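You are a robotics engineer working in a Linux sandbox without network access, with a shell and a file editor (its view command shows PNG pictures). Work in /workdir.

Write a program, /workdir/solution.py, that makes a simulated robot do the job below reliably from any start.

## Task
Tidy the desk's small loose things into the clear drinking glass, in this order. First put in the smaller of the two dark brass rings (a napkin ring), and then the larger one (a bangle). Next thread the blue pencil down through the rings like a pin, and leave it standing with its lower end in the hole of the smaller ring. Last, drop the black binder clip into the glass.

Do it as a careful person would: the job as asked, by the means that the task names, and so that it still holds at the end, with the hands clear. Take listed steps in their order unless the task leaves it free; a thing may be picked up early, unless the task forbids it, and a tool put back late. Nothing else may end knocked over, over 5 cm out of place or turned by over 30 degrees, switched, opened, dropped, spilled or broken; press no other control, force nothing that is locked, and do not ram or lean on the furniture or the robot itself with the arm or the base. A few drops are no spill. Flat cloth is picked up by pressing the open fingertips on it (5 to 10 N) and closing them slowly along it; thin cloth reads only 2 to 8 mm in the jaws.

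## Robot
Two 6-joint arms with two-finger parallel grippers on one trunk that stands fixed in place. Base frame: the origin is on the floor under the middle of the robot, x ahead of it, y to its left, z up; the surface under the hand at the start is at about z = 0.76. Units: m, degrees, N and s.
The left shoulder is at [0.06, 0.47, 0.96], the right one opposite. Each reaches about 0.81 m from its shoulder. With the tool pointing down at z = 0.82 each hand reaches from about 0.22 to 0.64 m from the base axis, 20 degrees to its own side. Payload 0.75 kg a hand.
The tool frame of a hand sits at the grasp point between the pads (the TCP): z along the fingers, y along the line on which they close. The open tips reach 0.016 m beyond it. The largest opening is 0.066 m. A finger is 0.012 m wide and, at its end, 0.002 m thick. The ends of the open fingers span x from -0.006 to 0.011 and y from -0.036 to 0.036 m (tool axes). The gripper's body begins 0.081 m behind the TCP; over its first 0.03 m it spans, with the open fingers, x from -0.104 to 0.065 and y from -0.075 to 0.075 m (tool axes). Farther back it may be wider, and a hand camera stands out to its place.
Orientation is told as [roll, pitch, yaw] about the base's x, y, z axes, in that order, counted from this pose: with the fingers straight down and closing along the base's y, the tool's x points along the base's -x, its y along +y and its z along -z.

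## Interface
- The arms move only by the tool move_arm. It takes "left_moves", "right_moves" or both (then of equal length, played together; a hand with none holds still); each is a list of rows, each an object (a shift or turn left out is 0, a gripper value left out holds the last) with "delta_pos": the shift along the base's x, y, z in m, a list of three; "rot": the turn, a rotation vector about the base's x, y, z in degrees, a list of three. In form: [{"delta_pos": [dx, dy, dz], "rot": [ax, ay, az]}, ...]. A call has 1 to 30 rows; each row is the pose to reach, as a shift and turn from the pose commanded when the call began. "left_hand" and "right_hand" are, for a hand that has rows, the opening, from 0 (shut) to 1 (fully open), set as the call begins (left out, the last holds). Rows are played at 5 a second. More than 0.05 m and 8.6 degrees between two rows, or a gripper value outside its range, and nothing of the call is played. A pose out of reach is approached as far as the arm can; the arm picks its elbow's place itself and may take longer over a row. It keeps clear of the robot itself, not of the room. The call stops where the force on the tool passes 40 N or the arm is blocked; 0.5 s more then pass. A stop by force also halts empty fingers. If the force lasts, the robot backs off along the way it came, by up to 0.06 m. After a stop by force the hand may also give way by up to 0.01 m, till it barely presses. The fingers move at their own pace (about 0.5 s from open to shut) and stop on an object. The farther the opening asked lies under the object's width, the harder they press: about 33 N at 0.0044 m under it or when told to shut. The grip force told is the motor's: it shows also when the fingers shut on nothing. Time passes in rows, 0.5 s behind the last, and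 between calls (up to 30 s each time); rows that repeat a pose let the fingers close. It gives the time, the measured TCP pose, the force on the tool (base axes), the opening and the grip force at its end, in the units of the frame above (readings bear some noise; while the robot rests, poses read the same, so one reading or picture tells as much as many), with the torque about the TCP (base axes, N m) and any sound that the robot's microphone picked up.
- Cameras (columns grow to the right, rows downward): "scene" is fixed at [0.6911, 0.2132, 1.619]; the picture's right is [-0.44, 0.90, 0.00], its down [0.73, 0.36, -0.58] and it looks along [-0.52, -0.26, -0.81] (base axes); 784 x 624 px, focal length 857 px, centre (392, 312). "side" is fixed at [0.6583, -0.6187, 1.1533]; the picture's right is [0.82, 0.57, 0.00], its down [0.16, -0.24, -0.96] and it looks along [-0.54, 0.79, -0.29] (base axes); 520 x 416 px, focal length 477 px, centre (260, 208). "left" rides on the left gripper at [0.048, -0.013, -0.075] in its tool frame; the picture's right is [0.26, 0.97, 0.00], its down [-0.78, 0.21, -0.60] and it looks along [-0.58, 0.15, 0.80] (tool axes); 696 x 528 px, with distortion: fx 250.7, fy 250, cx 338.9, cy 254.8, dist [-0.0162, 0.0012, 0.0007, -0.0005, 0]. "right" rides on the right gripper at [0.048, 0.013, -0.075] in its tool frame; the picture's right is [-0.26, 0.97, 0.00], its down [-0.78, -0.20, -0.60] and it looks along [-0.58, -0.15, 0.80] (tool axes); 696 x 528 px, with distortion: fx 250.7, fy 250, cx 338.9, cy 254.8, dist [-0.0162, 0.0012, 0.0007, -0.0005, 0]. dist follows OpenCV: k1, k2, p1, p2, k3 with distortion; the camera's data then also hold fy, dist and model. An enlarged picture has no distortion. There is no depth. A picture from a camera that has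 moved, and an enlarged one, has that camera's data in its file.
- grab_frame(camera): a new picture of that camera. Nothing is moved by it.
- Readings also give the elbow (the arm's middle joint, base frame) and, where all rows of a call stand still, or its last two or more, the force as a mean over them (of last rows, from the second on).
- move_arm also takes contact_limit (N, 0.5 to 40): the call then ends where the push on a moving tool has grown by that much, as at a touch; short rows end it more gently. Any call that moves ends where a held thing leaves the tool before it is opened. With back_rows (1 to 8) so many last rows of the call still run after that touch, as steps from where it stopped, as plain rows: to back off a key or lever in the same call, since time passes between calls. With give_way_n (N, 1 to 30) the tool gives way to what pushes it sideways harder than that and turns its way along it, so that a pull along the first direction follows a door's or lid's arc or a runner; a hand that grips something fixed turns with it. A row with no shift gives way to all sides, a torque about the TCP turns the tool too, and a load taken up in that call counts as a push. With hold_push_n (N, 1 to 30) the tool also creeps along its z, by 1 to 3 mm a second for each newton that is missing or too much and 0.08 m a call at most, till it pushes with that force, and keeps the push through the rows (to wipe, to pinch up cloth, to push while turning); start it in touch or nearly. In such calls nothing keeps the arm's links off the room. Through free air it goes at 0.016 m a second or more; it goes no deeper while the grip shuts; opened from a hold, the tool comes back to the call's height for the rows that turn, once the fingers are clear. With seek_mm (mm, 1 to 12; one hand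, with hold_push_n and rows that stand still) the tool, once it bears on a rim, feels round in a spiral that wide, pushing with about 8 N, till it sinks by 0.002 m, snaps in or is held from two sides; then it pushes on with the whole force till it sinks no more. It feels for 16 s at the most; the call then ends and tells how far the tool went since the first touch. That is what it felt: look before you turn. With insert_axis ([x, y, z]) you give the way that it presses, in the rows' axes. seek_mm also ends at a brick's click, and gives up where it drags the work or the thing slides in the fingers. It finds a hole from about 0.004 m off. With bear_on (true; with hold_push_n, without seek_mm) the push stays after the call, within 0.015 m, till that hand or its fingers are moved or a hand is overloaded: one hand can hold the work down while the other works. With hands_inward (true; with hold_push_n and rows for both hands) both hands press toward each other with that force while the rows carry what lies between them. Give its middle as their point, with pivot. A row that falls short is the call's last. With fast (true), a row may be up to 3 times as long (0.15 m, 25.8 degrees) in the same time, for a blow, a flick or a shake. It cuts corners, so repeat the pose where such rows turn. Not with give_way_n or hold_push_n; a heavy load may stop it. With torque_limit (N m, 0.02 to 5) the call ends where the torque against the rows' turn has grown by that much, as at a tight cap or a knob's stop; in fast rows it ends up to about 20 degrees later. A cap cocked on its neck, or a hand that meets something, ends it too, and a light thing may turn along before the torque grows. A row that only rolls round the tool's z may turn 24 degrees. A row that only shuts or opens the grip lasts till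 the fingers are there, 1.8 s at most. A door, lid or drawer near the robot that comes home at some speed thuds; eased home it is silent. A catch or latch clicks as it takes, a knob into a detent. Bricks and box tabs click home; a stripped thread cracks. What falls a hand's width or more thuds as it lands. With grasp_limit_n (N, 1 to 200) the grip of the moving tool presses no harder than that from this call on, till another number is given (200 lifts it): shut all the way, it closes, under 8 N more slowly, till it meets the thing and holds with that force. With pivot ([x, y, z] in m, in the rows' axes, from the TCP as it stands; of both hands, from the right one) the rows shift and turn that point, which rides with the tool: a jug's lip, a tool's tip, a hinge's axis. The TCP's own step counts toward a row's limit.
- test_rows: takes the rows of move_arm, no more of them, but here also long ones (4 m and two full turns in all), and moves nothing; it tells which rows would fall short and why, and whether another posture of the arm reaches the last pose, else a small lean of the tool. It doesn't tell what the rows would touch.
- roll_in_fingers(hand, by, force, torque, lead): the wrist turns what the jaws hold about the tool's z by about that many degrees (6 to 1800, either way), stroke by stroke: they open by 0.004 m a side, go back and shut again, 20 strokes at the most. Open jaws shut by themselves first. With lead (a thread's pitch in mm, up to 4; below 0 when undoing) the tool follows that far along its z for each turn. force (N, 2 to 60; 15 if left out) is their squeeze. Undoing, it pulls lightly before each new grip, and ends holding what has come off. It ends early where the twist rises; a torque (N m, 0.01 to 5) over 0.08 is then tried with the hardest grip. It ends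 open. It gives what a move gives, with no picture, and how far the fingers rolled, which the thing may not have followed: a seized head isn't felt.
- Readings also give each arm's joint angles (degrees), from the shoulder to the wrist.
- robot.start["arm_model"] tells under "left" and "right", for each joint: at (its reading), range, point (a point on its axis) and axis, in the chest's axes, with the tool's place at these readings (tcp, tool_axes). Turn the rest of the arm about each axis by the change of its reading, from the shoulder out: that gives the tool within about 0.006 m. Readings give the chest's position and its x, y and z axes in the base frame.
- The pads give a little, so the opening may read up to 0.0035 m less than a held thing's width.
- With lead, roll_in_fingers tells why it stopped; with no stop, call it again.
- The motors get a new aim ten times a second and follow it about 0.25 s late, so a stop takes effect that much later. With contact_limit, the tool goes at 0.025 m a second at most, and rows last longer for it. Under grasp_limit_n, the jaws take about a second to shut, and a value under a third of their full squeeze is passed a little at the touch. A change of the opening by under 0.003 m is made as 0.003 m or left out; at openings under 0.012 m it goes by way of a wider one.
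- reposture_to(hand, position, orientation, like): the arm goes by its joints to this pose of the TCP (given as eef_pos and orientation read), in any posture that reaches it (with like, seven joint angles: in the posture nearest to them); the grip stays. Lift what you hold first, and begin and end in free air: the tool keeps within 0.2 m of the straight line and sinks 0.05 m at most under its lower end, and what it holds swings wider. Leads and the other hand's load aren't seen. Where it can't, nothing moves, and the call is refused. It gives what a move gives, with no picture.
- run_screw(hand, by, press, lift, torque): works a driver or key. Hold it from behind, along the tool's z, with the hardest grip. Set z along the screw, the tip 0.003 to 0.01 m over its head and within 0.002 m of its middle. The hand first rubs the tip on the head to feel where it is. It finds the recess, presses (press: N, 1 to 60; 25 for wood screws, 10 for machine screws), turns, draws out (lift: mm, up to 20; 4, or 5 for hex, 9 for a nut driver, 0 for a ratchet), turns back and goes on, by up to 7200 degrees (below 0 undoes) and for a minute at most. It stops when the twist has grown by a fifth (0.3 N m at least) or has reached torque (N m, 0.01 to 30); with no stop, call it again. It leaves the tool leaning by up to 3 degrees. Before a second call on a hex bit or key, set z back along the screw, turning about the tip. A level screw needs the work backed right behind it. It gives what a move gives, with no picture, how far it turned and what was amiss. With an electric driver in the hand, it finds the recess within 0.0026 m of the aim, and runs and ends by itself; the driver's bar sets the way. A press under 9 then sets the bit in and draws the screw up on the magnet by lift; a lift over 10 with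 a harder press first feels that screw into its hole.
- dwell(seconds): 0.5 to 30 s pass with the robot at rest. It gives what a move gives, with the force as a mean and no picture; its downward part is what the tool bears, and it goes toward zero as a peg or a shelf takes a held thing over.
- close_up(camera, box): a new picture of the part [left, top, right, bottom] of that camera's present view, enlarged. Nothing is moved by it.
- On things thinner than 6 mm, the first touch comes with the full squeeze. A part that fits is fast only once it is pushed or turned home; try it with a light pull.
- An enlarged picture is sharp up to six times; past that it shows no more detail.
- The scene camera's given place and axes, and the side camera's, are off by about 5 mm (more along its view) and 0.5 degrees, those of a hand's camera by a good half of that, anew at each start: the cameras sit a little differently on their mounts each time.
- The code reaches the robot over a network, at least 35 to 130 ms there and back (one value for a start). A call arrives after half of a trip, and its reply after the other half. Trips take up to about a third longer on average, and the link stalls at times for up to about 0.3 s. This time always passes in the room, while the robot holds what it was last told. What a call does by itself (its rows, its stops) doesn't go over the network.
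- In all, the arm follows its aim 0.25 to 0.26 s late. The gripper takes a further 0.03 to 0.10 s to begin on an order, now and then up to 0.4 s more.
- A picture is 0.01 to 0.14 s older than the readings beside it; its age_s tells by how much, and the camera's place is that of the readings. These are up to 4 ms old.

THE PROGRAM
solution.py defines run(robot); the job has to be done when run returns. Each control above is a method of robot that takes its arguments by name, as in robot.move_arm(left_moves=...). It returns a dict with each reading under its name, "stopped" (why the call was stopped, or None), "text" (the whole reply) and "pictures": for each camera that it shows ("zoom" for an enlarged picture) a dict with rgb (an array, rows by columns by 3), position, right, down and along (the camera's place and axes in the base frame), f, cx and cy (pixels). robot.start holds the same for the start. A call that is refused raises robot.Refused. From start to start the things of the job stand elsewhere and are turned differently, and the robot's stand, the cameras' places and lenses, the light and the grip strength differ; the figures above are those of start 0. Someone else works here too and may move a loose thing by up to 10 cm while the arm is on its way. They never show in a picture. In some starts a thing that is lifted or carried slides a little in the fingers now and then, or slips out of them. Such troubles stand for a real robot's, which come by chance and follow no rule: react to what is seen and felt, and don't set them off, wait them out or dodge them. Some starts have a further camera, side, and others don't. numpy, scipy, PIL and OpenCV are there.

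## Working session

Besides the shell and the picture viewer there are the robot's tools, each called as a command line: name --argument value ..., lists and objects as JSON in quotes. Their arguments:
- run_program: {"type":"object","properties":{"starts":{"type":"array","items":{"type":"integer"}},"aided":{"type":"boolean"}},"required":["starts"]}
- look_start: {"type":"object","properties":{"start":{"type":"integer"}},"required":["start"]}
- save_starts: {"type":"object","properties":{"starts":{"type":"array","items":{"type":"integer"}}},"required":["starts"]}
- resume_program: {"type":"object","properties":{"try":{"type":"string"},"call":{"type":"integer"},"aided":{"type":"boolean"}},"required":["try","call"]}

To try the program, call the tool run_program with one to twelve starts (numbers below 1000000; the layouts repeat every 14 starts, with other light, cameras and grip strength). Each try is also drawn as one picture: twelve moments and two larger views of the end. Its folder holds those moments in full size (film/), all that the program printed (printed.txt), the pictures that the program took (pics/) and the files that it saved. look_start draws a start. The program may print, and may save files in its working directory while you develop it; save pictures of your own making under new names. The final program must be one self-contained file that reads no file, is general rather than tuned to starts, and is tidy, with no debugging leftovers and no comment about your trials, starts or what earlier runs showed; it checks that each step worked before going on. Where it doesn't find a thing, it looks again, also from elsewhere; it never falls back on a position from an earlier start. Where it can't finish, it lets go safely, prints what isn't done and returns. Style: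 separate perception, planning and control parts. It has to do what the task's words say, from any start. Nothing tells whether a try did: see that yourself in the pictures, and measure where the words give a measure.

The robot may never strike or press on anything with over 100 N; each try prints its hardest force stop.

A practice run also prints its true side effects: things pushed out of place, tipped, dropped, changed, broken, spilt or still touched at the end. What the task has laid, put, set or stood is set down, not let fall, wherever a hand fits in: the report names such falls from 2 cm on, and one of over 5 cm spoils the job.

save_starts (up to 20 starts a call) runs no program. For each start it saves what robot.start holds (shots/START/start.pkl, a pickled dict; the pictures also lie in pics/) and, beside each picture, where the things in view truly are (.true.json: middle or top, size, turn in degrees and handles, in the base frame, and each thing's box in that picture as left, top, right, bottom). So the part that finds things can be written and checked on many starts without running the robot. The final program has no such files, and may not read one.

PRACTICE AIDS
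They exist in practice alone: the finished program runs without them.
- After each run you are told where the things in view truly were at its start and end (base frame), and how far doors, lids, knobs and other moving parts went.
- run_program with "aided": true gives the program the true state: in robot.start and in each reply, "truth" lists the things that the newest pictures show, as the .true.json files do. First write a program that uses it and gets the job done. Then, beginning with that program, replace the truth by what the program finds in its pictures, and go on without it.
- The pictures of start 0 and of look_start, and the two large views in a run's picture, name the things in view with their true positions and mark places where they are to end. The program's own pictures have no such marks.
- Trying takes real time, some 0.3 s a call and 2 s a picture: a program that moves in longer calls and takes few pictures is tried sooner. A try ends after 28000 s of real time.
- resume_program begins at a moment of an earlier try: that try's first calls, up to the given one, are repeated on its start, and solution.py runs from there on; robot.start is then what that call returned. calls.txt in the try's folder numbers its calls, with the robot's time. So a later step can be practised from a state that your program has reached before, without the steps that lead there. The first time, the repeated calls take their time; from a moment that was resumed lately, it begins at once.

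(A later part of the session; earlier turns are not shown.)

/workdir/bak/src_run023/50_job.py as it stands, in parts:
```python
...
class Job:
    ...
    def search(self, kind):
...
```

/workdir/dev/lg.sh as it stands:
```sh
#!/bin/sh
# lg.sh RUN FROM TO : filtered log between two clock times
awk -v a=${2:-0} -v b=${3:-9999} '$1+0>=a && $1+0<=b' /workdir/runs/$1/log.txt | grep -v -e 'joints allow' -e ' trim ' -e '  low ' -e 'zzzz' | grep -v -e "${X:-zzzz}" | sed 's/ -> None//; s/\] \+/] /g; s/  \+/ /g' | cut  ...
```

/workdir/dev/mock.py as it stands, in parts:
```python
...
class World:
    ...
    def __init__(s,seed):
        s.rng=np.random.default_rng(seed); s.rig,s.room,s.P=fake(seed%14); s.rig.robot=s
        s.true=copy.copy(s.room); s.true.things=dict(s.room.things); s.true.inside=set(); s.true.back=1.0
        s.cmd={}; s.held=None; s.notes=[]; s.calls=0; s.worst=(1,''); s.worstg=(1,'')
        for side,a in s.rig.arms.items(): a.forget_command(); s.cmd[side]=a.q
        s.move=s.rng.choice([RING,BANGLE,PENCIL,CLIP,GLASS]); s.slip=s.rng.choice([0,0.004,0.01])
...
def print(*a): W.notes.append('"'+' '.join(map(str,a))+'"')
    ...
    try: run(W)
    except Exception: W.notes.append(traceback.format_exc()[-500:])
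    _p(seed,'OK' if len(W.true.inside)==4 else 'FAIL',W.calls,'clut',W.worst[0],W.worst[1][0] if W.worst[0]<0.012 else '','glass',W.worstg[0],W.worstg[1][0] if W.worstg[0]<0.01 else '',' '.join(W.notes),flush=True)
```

```bash
cd /workdir && sed -i 's/s.rig.robot=s$/s.rig.robot=s; s.room.lookalikes=[]/; s/W.notes.append(traceback.format_exc()\[-500:\])/W.notes.append("EXC "+traceback.format_exc().strip().split("\\n")[-1])/; s/W.notes.append(.\x22.+. ..join(map(str,a))+.\x22.)/W.notes.append("\x27"+" ".join(map(str,a))[4:].replace(" has ","-")[:38]+"\x27")/' dev/mock.py && cat > dev/mocks.sh <<'EOF'
#!/bin/sh
cd /workdir
(timeout 560 python dev/mock.py $(seq $1 2 $2) > /tmp/m0.txt 2>&1 & timeout 560 python dev/mock.py $(seq $(($1+1)) 2 $2) > /tmp/m1.txt 2>&1; wait)
cat /tmp/m0.txt /tmp/m1.txt | sort -n > /tmp/m.txt
echo ok $(grep -c ' OK ' /tmp/m.txt) relays $(grep -o '[0-9]R' /tmp/m.txt | wc -l); grep -v ' OK ' /tmp/m.txt | cut -c1-300
EOF
sh dev/mocks.sh 0 27; grep ' OK ' /tmp/m.txt | sed "s/'[^']*'//g; s/moved \([a-z]*\) \[[^]]*\]/M\1/; s/slip /s/g; s/  */ /g" | cut -c1-110
```

```text
ok 28 relays 12
0 OK 196 clut 0.02 glass 0.025 na2 Mglas na2 ba0 pe6 bi5
1 OK 114 clut 0.029 glass 0.029 na2 ba1 Mpenc pe1 bi6
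2 OK 172 clut 0.016 glass 0.021 na2 Mglas na8 ba0 pe4 bi8
3 OK 149 clut 0.02 glass 0.035 na7 Mglas na3 ba0 pe3 bi18R bi3
4 OK 210 clut 0.007 take glass 0.015 na7 Mbind ba1 sbang ba7 pe13 bi11 sbind bi7
5 OK 225 clut 0.041 glass 0.02 na5 Mbind snapk na9 ba0 sbang ba0 sbang ba3 sbang ba3 pe1 spenc pe6 bi23R sbind
6 OK 115 clut 0.049 glass 0.031 na4 Mpenc ba0 pe5 bi5
7 OK 168 clut 0.012 glass 0.022 na3 Mglas na2 snapk na4 ba0 pe20R pe5 bi4 t get into the glasshand can
8 OK 138 clut 0.044 glass 0.04 na2 Mbind ba2 pe3 bi5
9 OK 248 clut 0.041 glass 0.025 na2 snapk na2 snapk na7 Mpenc ba0 pe1 bi5
10 OK 124 clut 0.044 glass 0.034 na2 Mbind ba1 pe2 bi3
11 OK 145 clut 0.032 glass 0.023 na2 Mnapk na7 ba0 pe11R pe2 bi8
12 OK 218 clut 0.054 glass 0.034 na4 Mbind ba0 pe3 bi11R bi2
13 OK 254 clut 0.042 glass 0.006 touch_down<take na2 Mglas na2 snapk na12 ba1 pe3 spenc pe4 spenc pe4 bi57R sb
14 OK 237 clut 0.02 glass 0.023 na2 Mnapk na2 snapk na11 ba0 sbang ba0 sbang ba2 sbang pe7 bi4
15 OK 112 clut 0.014 glass 0.019 na2 Mglas na9 ba1 pe4 bi10 sbind 
16 OK 186 clut 0.007 touch_down<take glass 0.017 na2 Mpenc ba0 pe15 bi9
17 OK 234 clut -0.02 touch_down<take glass 0.008 touch_down<take na7 snapk na7 Mbind snapk na11 ba0 sbang ba0 
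18 OK 121 clut 0.014 glass 0.031 na7 Mglas na2 ba1 pe1 bi7
19 OK 148 clut 0.052 glass 0.028 na5 Mpenc ba0 pe2 bi18R bi4
20 OK 210 clut 0.047 glass 0.025 na4 Mglas t get into the glass; trying hand can na2 ba3 pe5 bi3
21 OK 345 clut 0.014 glass 0.019 na3 Mbang snapk na7 ba1 sbang ba1 sbang ba3 pe13R pe2 spenc pe3 bi6 sbind bi1
22 OK 153 clut 0.007 touch_down<take glass 0.021 na2 Mbind ba2 pe2 bi14 sbind bi13
23 OK 121 clut 0.029 glass 0.026 na2 Mnapk na2 ba0 pe3 bi2
24 OK 142 clut 0.035 glass 0.017 na2 Mbang ba1 pe2 bi4
25 OK 177 clut 0.025 glass 0.023 na2 Mpenc ba0 pe9 bi8
26 OK 147 clut 0.049 glass 0.034 na4 Mglas na2 ba0 pe4 bi11R bi4
27 OK 218 clut 0.038 glass 0.021 na2 Mnapk na2 snapk na7 snapk na13 snapk ba0 pe2 bi18R bi3 sbind bi14
```

run_program --starts '[39,40,41,42,43,44]' --aided true

```text
start 39: the program ran to its end; ended at 512 s after 378 calls; force stops 2, the hardest at 41 N; side effects: none; picture: runs/026_start39/film.png
truly, at the start (base frame, m): napkin ring middle [0.244, -0.046, 0.766], turned 95.0 degrees; tumbler middle [0.311, 0.097, 0.806], turned 107.0 degrees; brass bangle middle [0.439, -0.131, 0.766], turned 87.0 degrees; pencil middle [0.326, 0.197, 0.764], turned 21.0 degrees; binder clip middle [0.469, -0.027, 0.768], turned -43.0 degrees; lid middle [0.575, 0.13, 0.844], turned -90.0 degrees; lid middle [0.54, 0.07, 0.799], turned -90.0 degrees; balm jar middle [0.54, 0.07, 0.781], turned -90.0 degrees; letter middle [0.41, -0.345, 0.787], its own corners [[0.273, -0.268, 0.79], [0.301, -0.455, 0.77], [0.547, -0.422, 0.789], [0.518, -0.235, 0.766]], 100% lying open; vitamin bottle middle [0.575, 0.13, 0.804], turned -90.0 degrees; stapled manual middle [0.425, -0.31, 0.763], turned -82.0 degrees; usb stick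 middle [0.54, -0.1, 0.764], turned -20.0 degrees; monitor middle [0.7, -0.115, 0.975], turned -88.0 degrees; lid middle [0.67, 0.19, 0.879], turned -90.0 degrees; keyboard middle [0.445, -0.425, 0.778], turned -52.0 degrees; ink bottle middle [0.67, 0.19, 0.821], turned -90.0 degrees
truly, at the end (base frame, m): napkin ring middle [0.314, 0.099, 0.778], turned -88.0 degrees; tumbler middle [0.31, 0.097, 0.806], turned 105.0 degrees; brass bangle middle [0.31, 0.098, 0.829], turned 146.0 degrees; pencil middle [0.282, 0.093, 0.846], turned 16.0 degrees; binder clip middle [0.312, 0.071, 0.8], turned 173.0 degrees; letter middle [0.41, -0.345, 0.787], its own corners [[0.273, -0.268, 0.79], [0.301, -0.455, 0.77], [0.547, -0.422, 0.789], [0.518, -0.235, 0.766]], 100% lying open; keyboard middle [0.445, -0.425, 0.778], turned -52.0 degrees; keyboard enter key middle [0.485, -0.472, 0.786], slid to -0.0 (shut 0.0, open 0.003); stapled manual middle [0.425, -0.31, 0.763], turned -82.0 degrees; file folder middle [0.47, 0.45, 0.764], turned -30.0 degrees; legal pad middle [0.37, -0.58, 0.763], turned 10.0 degrees; file folder middle [0.51, 0.427, 0.781], turned 14.0 degrees; stapled report middle [0.5, 0.42, 0.773], turned -70.0 degrees; letter middle [0.55, 0.42, 0.803], its own corners [[0.373, 0.414, 0.803], [0.511, 0.248, 0.803], [0.726, 0.427, 0.803], [0.588, 0.593, 0.803]], 100% lying open; stapled report middle [0.54, 0.42, 0.79], turned -30.0 degrees; file folder middle [0.55, 0.402, 0.798], turned 58.0 degrees
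truly, parts that move: monitor power key slides from 0 (shut) to 3 (open) mm: -0 at the start, -0 to -0 on the way, -0 at the end; keyboard enter key slides from 0 (shut) to 3 (open) mm: -0 at the start, -0 to -0 on the way, -0 at the end; keyboard print key slides from 0 (shut) to 3 (open) mm: -0 at the start, -0 to -0 on the way, -0 at the end; computer eject key slides from 0 (shut) to 3 (open) mm: -0 at the start, -0 to -0 on the way, -0 at the end
a move was stopped: stopped in row 3 (left hand): the force on the tool passed its limit at 41 N (the readings are from after the stop); the commanded pose is now the measured one; trying again
a move was stopped: stopped in row 3 (left hand): the force on the tool passed its limit at 40 N (the readings are from after the stop); the commanded pose is now the measured one

start 40: the program ran to its end; ended at 383 s after 269 calls; force stops 0; side effects: none; picture: runs/026_start40/film.png
truly, at the start (base frame, m): napkin ring middle [0.303, -0.093, 0.766], turned 61.0 degrees; tumbler middle [0.33, 0.1, 0.806], turned -90.0 degrees; brass bangle middle [0.435, -0.122, 0.766], turned -7.0 degrees; pencil middle [0.25, 0.35, 0.764], turned 85.0 degrees; binder clip middle [0.438, 0.054, 0.768], turned -98.0 degrees; lid middle [0.575, 0.13, 0.844], turned -90.0 degrees; letter middle [0.41, -0.345, 0.787], its own corners [[0.273, -0.268, 0.79], [0.301, -0.455, 0.77], [0.547, -0.422, 0.789], [0.518, -0.235, 0.766]], 100% lying open; stapled manual middle [0.425, -0.31, 0.763], turned -82.0 degrees; lid middle [0.54, 0.07, 0.799], turned -90.0 degrees; usb stick middle [0.54, -0.1, 0.764], turned -20.0 degrees; monitor middle [0.7, -0.115, 0.975], turned -88.0 degrees; balm jar middle [0.54, 0.07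, 0.781], turned -90.0 degrees; vitamin bottle middle [0.575, 0.13, 0.804], turned -90.0 degrees
truly, at the end (base frame, m): napkin ring middle [0.329, 0.093, 0.778], turned -24.0 degrees; tumbler middle [0.33, 0.099, 0.806], turned -88.0 degrees; brass bangle middle [0.33, 0.1, 0.834], turned -130.0 degrees; pencil middle [0.308, 0.114, 0.852], turned -38.0 degrees; binder clip middle [0.336, 0.095, 0.799], turned -172.0 degrees; letter middle [0.41, -0.345, 0.787], its own corners [[0.273, -0.268, 0.79], [0.301, -0.455, 0.77], [0.547, -0.422, 0.789], [0.518, -0.235, 0.766]], 100% lying open; keyboard middle [0.445, -0.425, 0.778], turned -52.0 degrees; keyboard enter key middle [0.486, -0.472, 0.786], slid to -0.0 (shut 0.0, open 0.003); file folder middle [0.47, 0.45, 0.764], turned -30.0 degrees; stapled manual middle [0.425, -0.31, 0.763], turned -82.0 degrees; legal pad middle [0.37, -0.58, 0.763], turned 10.0 degrees; file folder middle [0.51, 0.426, 0.781], turned 14.0 degrees; stapled report middle [0.5, 0.42, 0.773], turned -70.0 degrees; letter middle [0.55, 0.42, 0.803], its own corners [[0.374, 0.413, 0.803], [0.512, 0.248, 0.803], [0.726, 0.427, 0.803], [0.587, 0.592, 0.803]], 100% lying open; stapled report middle [0.54, 0.42, 0.79], turned -30.0 degrees; file folder middle [0.55, 0.402, 0.798], turned 58.0 degrees
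truly, parts that move: monitor power key slides from 0 (shut) to 3 (open) mm: -0 at the start, -0 to -0 on the way, -0 at the end; keyboard enter key slides from 0 (shut) to 3 (open) mm: -0 at the start, -0 to -0 on the way, -0 at the end; keyboard print key slides from 0 (shut) to 3 (open) mm: -0 at the start, -0 to -0 on the way, -0 at the end
the pencil has moved

start 41: the program ran to its end; ended at 357 s after 261 calls; force stops 0; side effects: none; picture: runs/026_start41/film.png
truly, at the start (base frame, m): napkin ring middle [0.39, -0.152, 0.766], turned 102.0 degrees; tumbler middle [0.36, 0.026, 0.806], turned 104.0 degrees; brass bangle middle [0.508, -0.069, 0.766], turned -155.0 degrees; pencil middle [0.338, 0.182, 0.764], turned -89.0 degrees; binder clip middle [0.558, 0.039, 0.768], turned -68.0 degrees; lid middle [0.64, 0.07, 0.799], turned -90.0 degrees; lid middle [0.675, 0.13, 0.844], turned -90.0 degrees; balm jar middle [0.64, 0.07, 0.781], turned -90.0 degrees; vitamin bottle middle [0.675, 0.13, 0.804], turned -90.0 degrees; letter middle [0.51, -0.345, 0.787], its own corners [[0.373, -0.268, 0.79], [0.401, -0.455, 0.77], [0.647, -0.422, 0.789], [0.618, -0.235, 0.766]], 100% lying open
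truly, at the end (base frame, m): napkin ring middle [0.356, 0.032, 0.778], turned 6.0 degrees; tumbler middle [0.359, 0.026, 0.806], turned 103.0 degrees; brass bangle middle [0.359, 0.026, 0.834], turned 71.0 degrees; pencil middle [0.331, 0.015, 0.85], turned 17.0 degrees; binder clip middle [0.364, 0.029, 0.798], turned -14.0 degrees; letter middle [0.51, -0.345, 0.787], its own corners [[0.373, -0.268, 0.79], [0.401, -0.455, 0.77], [0.647, -0.422, 0.789], [0.618, -0.235, 0.766]], 100% lying open; keyboard middle [0.545, -0.425, 0.778], turned -52.0 degrees; legal pad middle [0.47, -0.58, 0.763], turned 10.0 degrees; stapled manual middle [0.525, -0.31, 0.763], turned -82.0 degrees; file folder middle [0.57, 0.45, 0.764], turned -30.0 degrees; keyboard enter key middle [0.586, -0.472, 0.786], slid to -0.0 (shut 0.0, open 0.003); stapled report middle [0.6, 0.42, 0.773], turned -70.0 degrees; file folder middle [0.61, 0.426, 0.781], turned 14.0 degrees; letter middle [0.65, 0.42, 0.803], its own corners [[0.474, 0.413, 0.803], [0.612, 0.248, 0.803], [0.826, 0.427, 0.803], [0.687, 0.592, 0.803]], 100% lying open; stapled report middle [0.64, 0.42, 0.79], turned -30.0 degrees; file folder middle [0.65, 0.402, 0.798], turned 58.0 degrees
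truly, parts that move: keyboard enter key slides from 0 (shut) to 3 (open) mm: -0 at the start, -0 to -0 on the way, -0 at the end; monitor power key slides from 0 (shut) to 3 (open) mm: -0 at the start, -0 to -0 on the way, -0 at the end; keyboard print key slides from 0 (shut) to 3 (open) mm: -0 at the start, -0 to -0 on the way, -0 at the end

start 42: the program ran to its end; ended at 468 s after 359 calls; force stops 0; side effects: none; picture: runs/026_start42/film.png
truly, at the start (base frame, m): napkin ring middle [0.239, -0.02, 0.766], turned 6.0 degrees; tumbler middle [0.391, 0.005, 0.806], turned 66.0 degrees; brass bangle middle [0.275, -0.122, 0.766], turned 121.0 degrees; pencil middle [0.239, 0.182, 0.764], turned 73.0 degrees; binder clip middle [0.484, -0.068, 0.768], turned 14.0 degrees; lid middle [0.575, 0.03, 0.844], turned -90.0 degrees; lid middle [0.54, -0.03, 0.799], turned -90.0 degrees; usb stick middle [0.54, -0.2, 0.764], turned -20.0 degrees; balm jar middle [0.54, -0.03, 0.781], turned -90.0 degrees; vitamin bottle middle [0.575, 0.03, 0.804], turned -90.0 degrees; monitor middle [0.7, -0.215, 0.975], turned -88.0 degrees; file folder middle [0.55, 0.302, 0.798], turned 58.0 degrees; stapled report middle [0.5, 0.32, 0.773], turned -70.0 degrees; lid middle [0.67, 0.09, 0.879], turned -90.0 degrees; file folder middle [0.51, 0.326, 0.781], turned 14.0 degrees; letter middle [0.55, 0.32, 0.803], its own corners [[0.374, 0.313, 0.803], [0.512, 0.148, 0.803], [0.726, 0.327, 0.803], [0.587, 0.492, 0.803]], 100% lying open
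truly, at the end (base frame, m): napkin ring middle [0.39, 0.001, 0.778], turned 125.0 degrees; tumbler middle [0.388, 0.001, 0.806], turned 68.0 degrees; brass bangle middle [0.39, 0.001, 0.837], turned -157.0 degrees; pencil middle [0.371, 0.023, 0.848], turned -47.0 degrees; binder clip middle [0.39, 0.005, 0.842], turned -178.0 degrees; letter middle [0.41, -0.445, 0.787], its own corners [[0.273, -0.368, 0.79], [0.301, -0.555, 0.77], [0.547, -0.522, 0.789], [0.518, -0.335, 0.766]], 100% lying open; stapled manual middle [0.425, -0.41, 0.763], turned -82.0 degrees; keyboard middle [0.445, -0.525, 0.778], turned -52.0 degrees; file folder middle [0.47, 0.35, 0.764], turned -30.0 degrees; file folder middle [0.51, 0.326, 0.781], turned 14.0 degrees; keyboard enter key middle [0.486, -0.572, 0.786], slid to -0.0 (shut 0.0, open 0.003); stapled report middle [0.5, 0.32, 0.773], turned -70.0 degrees; letter middle [0.55, 0.32, 0.803], its own corners [[0.374, 0.313, 0.803], [0.512, 0.148, 0.803], [0.726, 0.327, 0.803], [0.587, 0.492, 0.803]], 100% lying open; stapled report middle [0.54, 0.32, 0.79], turned -30.0 degrees; file folder middle [0.55, 0.302, 0.798], turned 58.0 degrees; keyboard print key middle [0.551, -0.563, 0.786], slid to -0.0 (shut 0.0, open 0.003)
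truly, parts that move: keyboard enter key slides from 0 (shut) to 3 (open) mm: -0 at the start, -0 to -0 on the way, -0 at the end; keyboard print key slides from 0 (shut) to 3 (open) mm: -0 at the start, -0 to -0 on the way, -0 at the end; computer eject key slides from 0 (shut) to 3 (open) mm: -0 at the start, -0 to -0 on the way, -0 at the end; computer backup key slides from 0 (shut) to 3 (open) mm: -0 at the start, -0 to -0 on the way, -0 at the end
the pencil has moved
the pencil has moved
the binder clip has slipped

start 43: the program ran to its end; ended at 374 s after 272 calls; force stops 1, the hardest at 40 N; side effects: none; picture: runs/026_start43/film.png
truly, at the start (base frame, m): napkin ring middle [0.239, -0.064, 0.766], turned 178.0 degrees; tumbler middle [0.328, 0.035, 0.806], turned 72.0 degrees; brass bangle middle [0.459, 0.037, 0.766], turned 16.0 degrees; pencil middle [0.374, 0.234, 0.764], turned -179.0 degrees; binder clip middle [0.418, -0.116, 0.768], turned 176.0 degrees; lid middle [0.575, 0.13, 0.844], turned -90.0 degrees; letter middle [0.41, -0.345, 0.787], its own corners [[0.273, -0.268, 0.79], [0.301, -0.455, 0.77], [0.547, -0.422, 0.789], [0.518, -0.235, 0.766]], 100% lying open; lid middle [0.54, 0.07, 0.799], turned -90.0 degrees; stapled manual middle [0.425, -0.31, 0.763], turned -82.0 degrees; balm jar middle [0.54, 0.07, 0.781], turned -90.0 degrees; vitamin bottle middle [0.575, 0.13, 0.804], turned -90.0 degrees; usb stick middle [0.54, -0.1, 0.764], turned -20.0 degrees; monitor middle [0.7, -0.115, 0.975], turned -88.0 degrees; lid middle [0.67, 0.19, 0.879], turned -90.0 degrees; keyboard middle [0.445, -0.425, 0.778], turned -52.0 degrees; keyboard tray middle [0.412, 0.007, 0.663], slid to 0.0 (shut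 0.0, open 0.28)
truly, at the end (base frame, m): napkin ring middle [0.328, 0.035, 0.778], turned -84.0 degrees; tumbler middle [0.328, 0.035, 0.806], turned 72.0 degrees; brass bangle middle [0.328, 0.035, 0.832], turned -132.0 degrees; pencil middle [0.315, 0.049, 0.853], turned -56.0 degrees; binder clip middle [0.335, 0.028, 0.809], turned -157.0 degrees; letter middle [0.41, -0.345, 0.787], its own corners [[0.273, -0.268, 0.79], [0.301, -0.455, 0.77], [0.547, -0.422, 0.789], [0.518, -0.235, 0.766]], 100% lying open; keyboard middle [0.445, -0.425, 0.778], turned -52.0 degrees; keyboard enter key middle [0.486, -0.472, 0.786], slid to -0.0 (shut 0.0, open 0.003); file folder middle [0.47, 0.45, 0.764], turned -30.0 degrees; legal pad middle [0.37, -0.58, 0.763], turned 10.0 degrees; stapled manual middle [0.425, -0.31, 0.763], turned -82.0 degrees; file folder middle [0.51, 0.426, 0.781], turned 14.0 degrees; stapled report middle [0.5, 0.42, 0.773], turned -70.0 degrees; letter middle [0.55, 0.42, 0.803], its own corners [[0.374, 0.413, 0.803], [0.512, 0.248, 0.803], [0.726, 0.427, 0.803], [0.587, 0.592, 0.803]], 100% lying open; stapled report middle [0.54, 0.42, 0.79], turned -30.0 degrees; file folder middle [0.55, 0.402, 0.798], turned 58.0 degrees
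truly, parts that move: keyboard tray slides from 0 (shut) to 280 (open) mm: 0 at the start, 0 to 0 on the way, 0 at the end; monitor power key slides from 0 (shut) to 3 (open) mm: -0 at the start, -0 to -0 on the way, -0 at the end; keyboard enter key slides from 0 (shut) to 3 (open) mm: -0 at the start, -0 to -0 on the way, -0 at the end; keyboard print key slides from 0 (shut) to 3 (open) mm: -0 at the start, -0 to -0 on the way, -0 at the end
a move was stopped: stopped in row 1 (left hand): the force on the tool passed its limit at 40 N (the readings are from after the stop); the commanded pose is now the measured one

start 44: the program ran to its end; ended at 475 s after 361 calls; force stops 0; side effects: none; picture: runs/026_start44/film.png
truly, at the start (base frame, m): napkin ring middle [0.265, 0.001, 0.766], turned 59.0 degrees; tumbler middle [0.418, 0.05, 0.806], turned 180.0 degrees; brass bangle middle [0.271, -0.223, 0.766], turned -155.0 degrees; pencil middle [0.404, 0.125, 0.764], turned 177.0 degrees; binder clip middle [0.52, -0.136, 0.768], turned -154.0 degrees; monitor middle [0.7, -0.215, 0.975], turned -88.0 degrees; usb stick middle [0.54, -0.2, 0.764], turned -20.0 degrees; stapled manual middle [0.425, -0.41, 0.763], turned -82.0 degrees; letter middle [0.41, -0.445, 0.787], its own corners [[0.273, -0.368, 0.79], [0.301, -0.555, 0.77], [0.547, -0.522, 0.789], [0.518, -0.335, 0.766]], 100% lying open; lid middle [0.54, -0.03, 0.799], turned -90.0 degrees; balm jar middle [0.54, -0.03, 0.781], turned -90.0 degrees; lid middle [0.575, 0.03, 0.844], turned -90.0 degrees; vitamin bottle middle [0.575, 0.03, 0.804], turned -90.0 degrees; keyboard middle [0.445, -0.525, 0.778], turned -52.0 degrees; monitor power key middle [0.661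, -0.442, 0.863], slid to -0.0 (shut 0.0, open 0.003); glasses case middle [0.65, -0.03, 0.78], turned -80.0 degrees
truly, at the end (base frame, m): napkin ring middle [0.424, 0.052, 0.778], turned 138.0 degrees; tumbler middle [0.418, 0.05, 0.806], turned 180.0 degrees; brass bangle middle [0.418, 0.05, 0.834], turned 180.0 degrees; pencil middle [0.39, 0.05, 0.845], turned 5.0 degrees; binder clip middle [0.428, 0.056, 0.808], turned -85.0 degrees; letter middle [0.41, -0.445, 0.787], its own corners [[0.273, -0.368, 0.79], [0.301, -0.555, 0.77], [0.547, -0.522, 0.789], [0.518, -0.335, 0.766]], 100% lying open; stapled manual middle [0.425, -0.41, 0.763], turned -82.0 degrees; keyboard middle [0.445, -0.525, 0.778], turned -52.0 degrees; file folder middle [0.47, 0.35, 0.764], turned -30.0 degrees; file folder middle [0.51, 0.326, 0.781], turned 14.0 degrees; keyboard enter key middle [0.485, -0.572, 0.786], slid to -0.0 (shut 0.0, open 0.003); stapled report middle [0.5, 0.32, 0.773], turned -70.0 degrees; letter middle [0.55, 0.32, 0.803], its own corners [[0.374, 0.313, 0.803], [0.513, 0.148, 0.803], [0.726, 0.327, 0.803], [0.588, 0.492, 0.803]], 100% lying open; stapled report middle [0.54, 0.32, 0.79], turned -30.0 degrees; file folder middle [0.55, 0.302, 0.798], turned 58.0 degrees; keyboard print key middle [0.551, -0.563, 0.786], slid to -0.0 (shut 0.0, open 0.003)
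truly, parts that move: monitor power key slides from 0 (shut) to 3 (open) mm: -0 at the start, -0 to -0 on the way, -0 at the end; keyboard enter key slides from 0 (shut) to 3 (open) mm: -0 at the start, -0 to -0 on the way, -0 at the end; keyboard print key slides from 0 (shut) to 3 (open) mm: -0 at the start, -0 to -0 on the way, -0 at the end; computer eject key slides from 0 (shut) to 3 (open) mm: -0 at the start, -0 to -0 on the way, -0 at the end; computer backup key slides from 0 (shut) to 3 (open) mm: -0 at the start, -0 to -0 on the way, -0 at the end
the binder clip is not where it was
the fingers missed the binder clip
```

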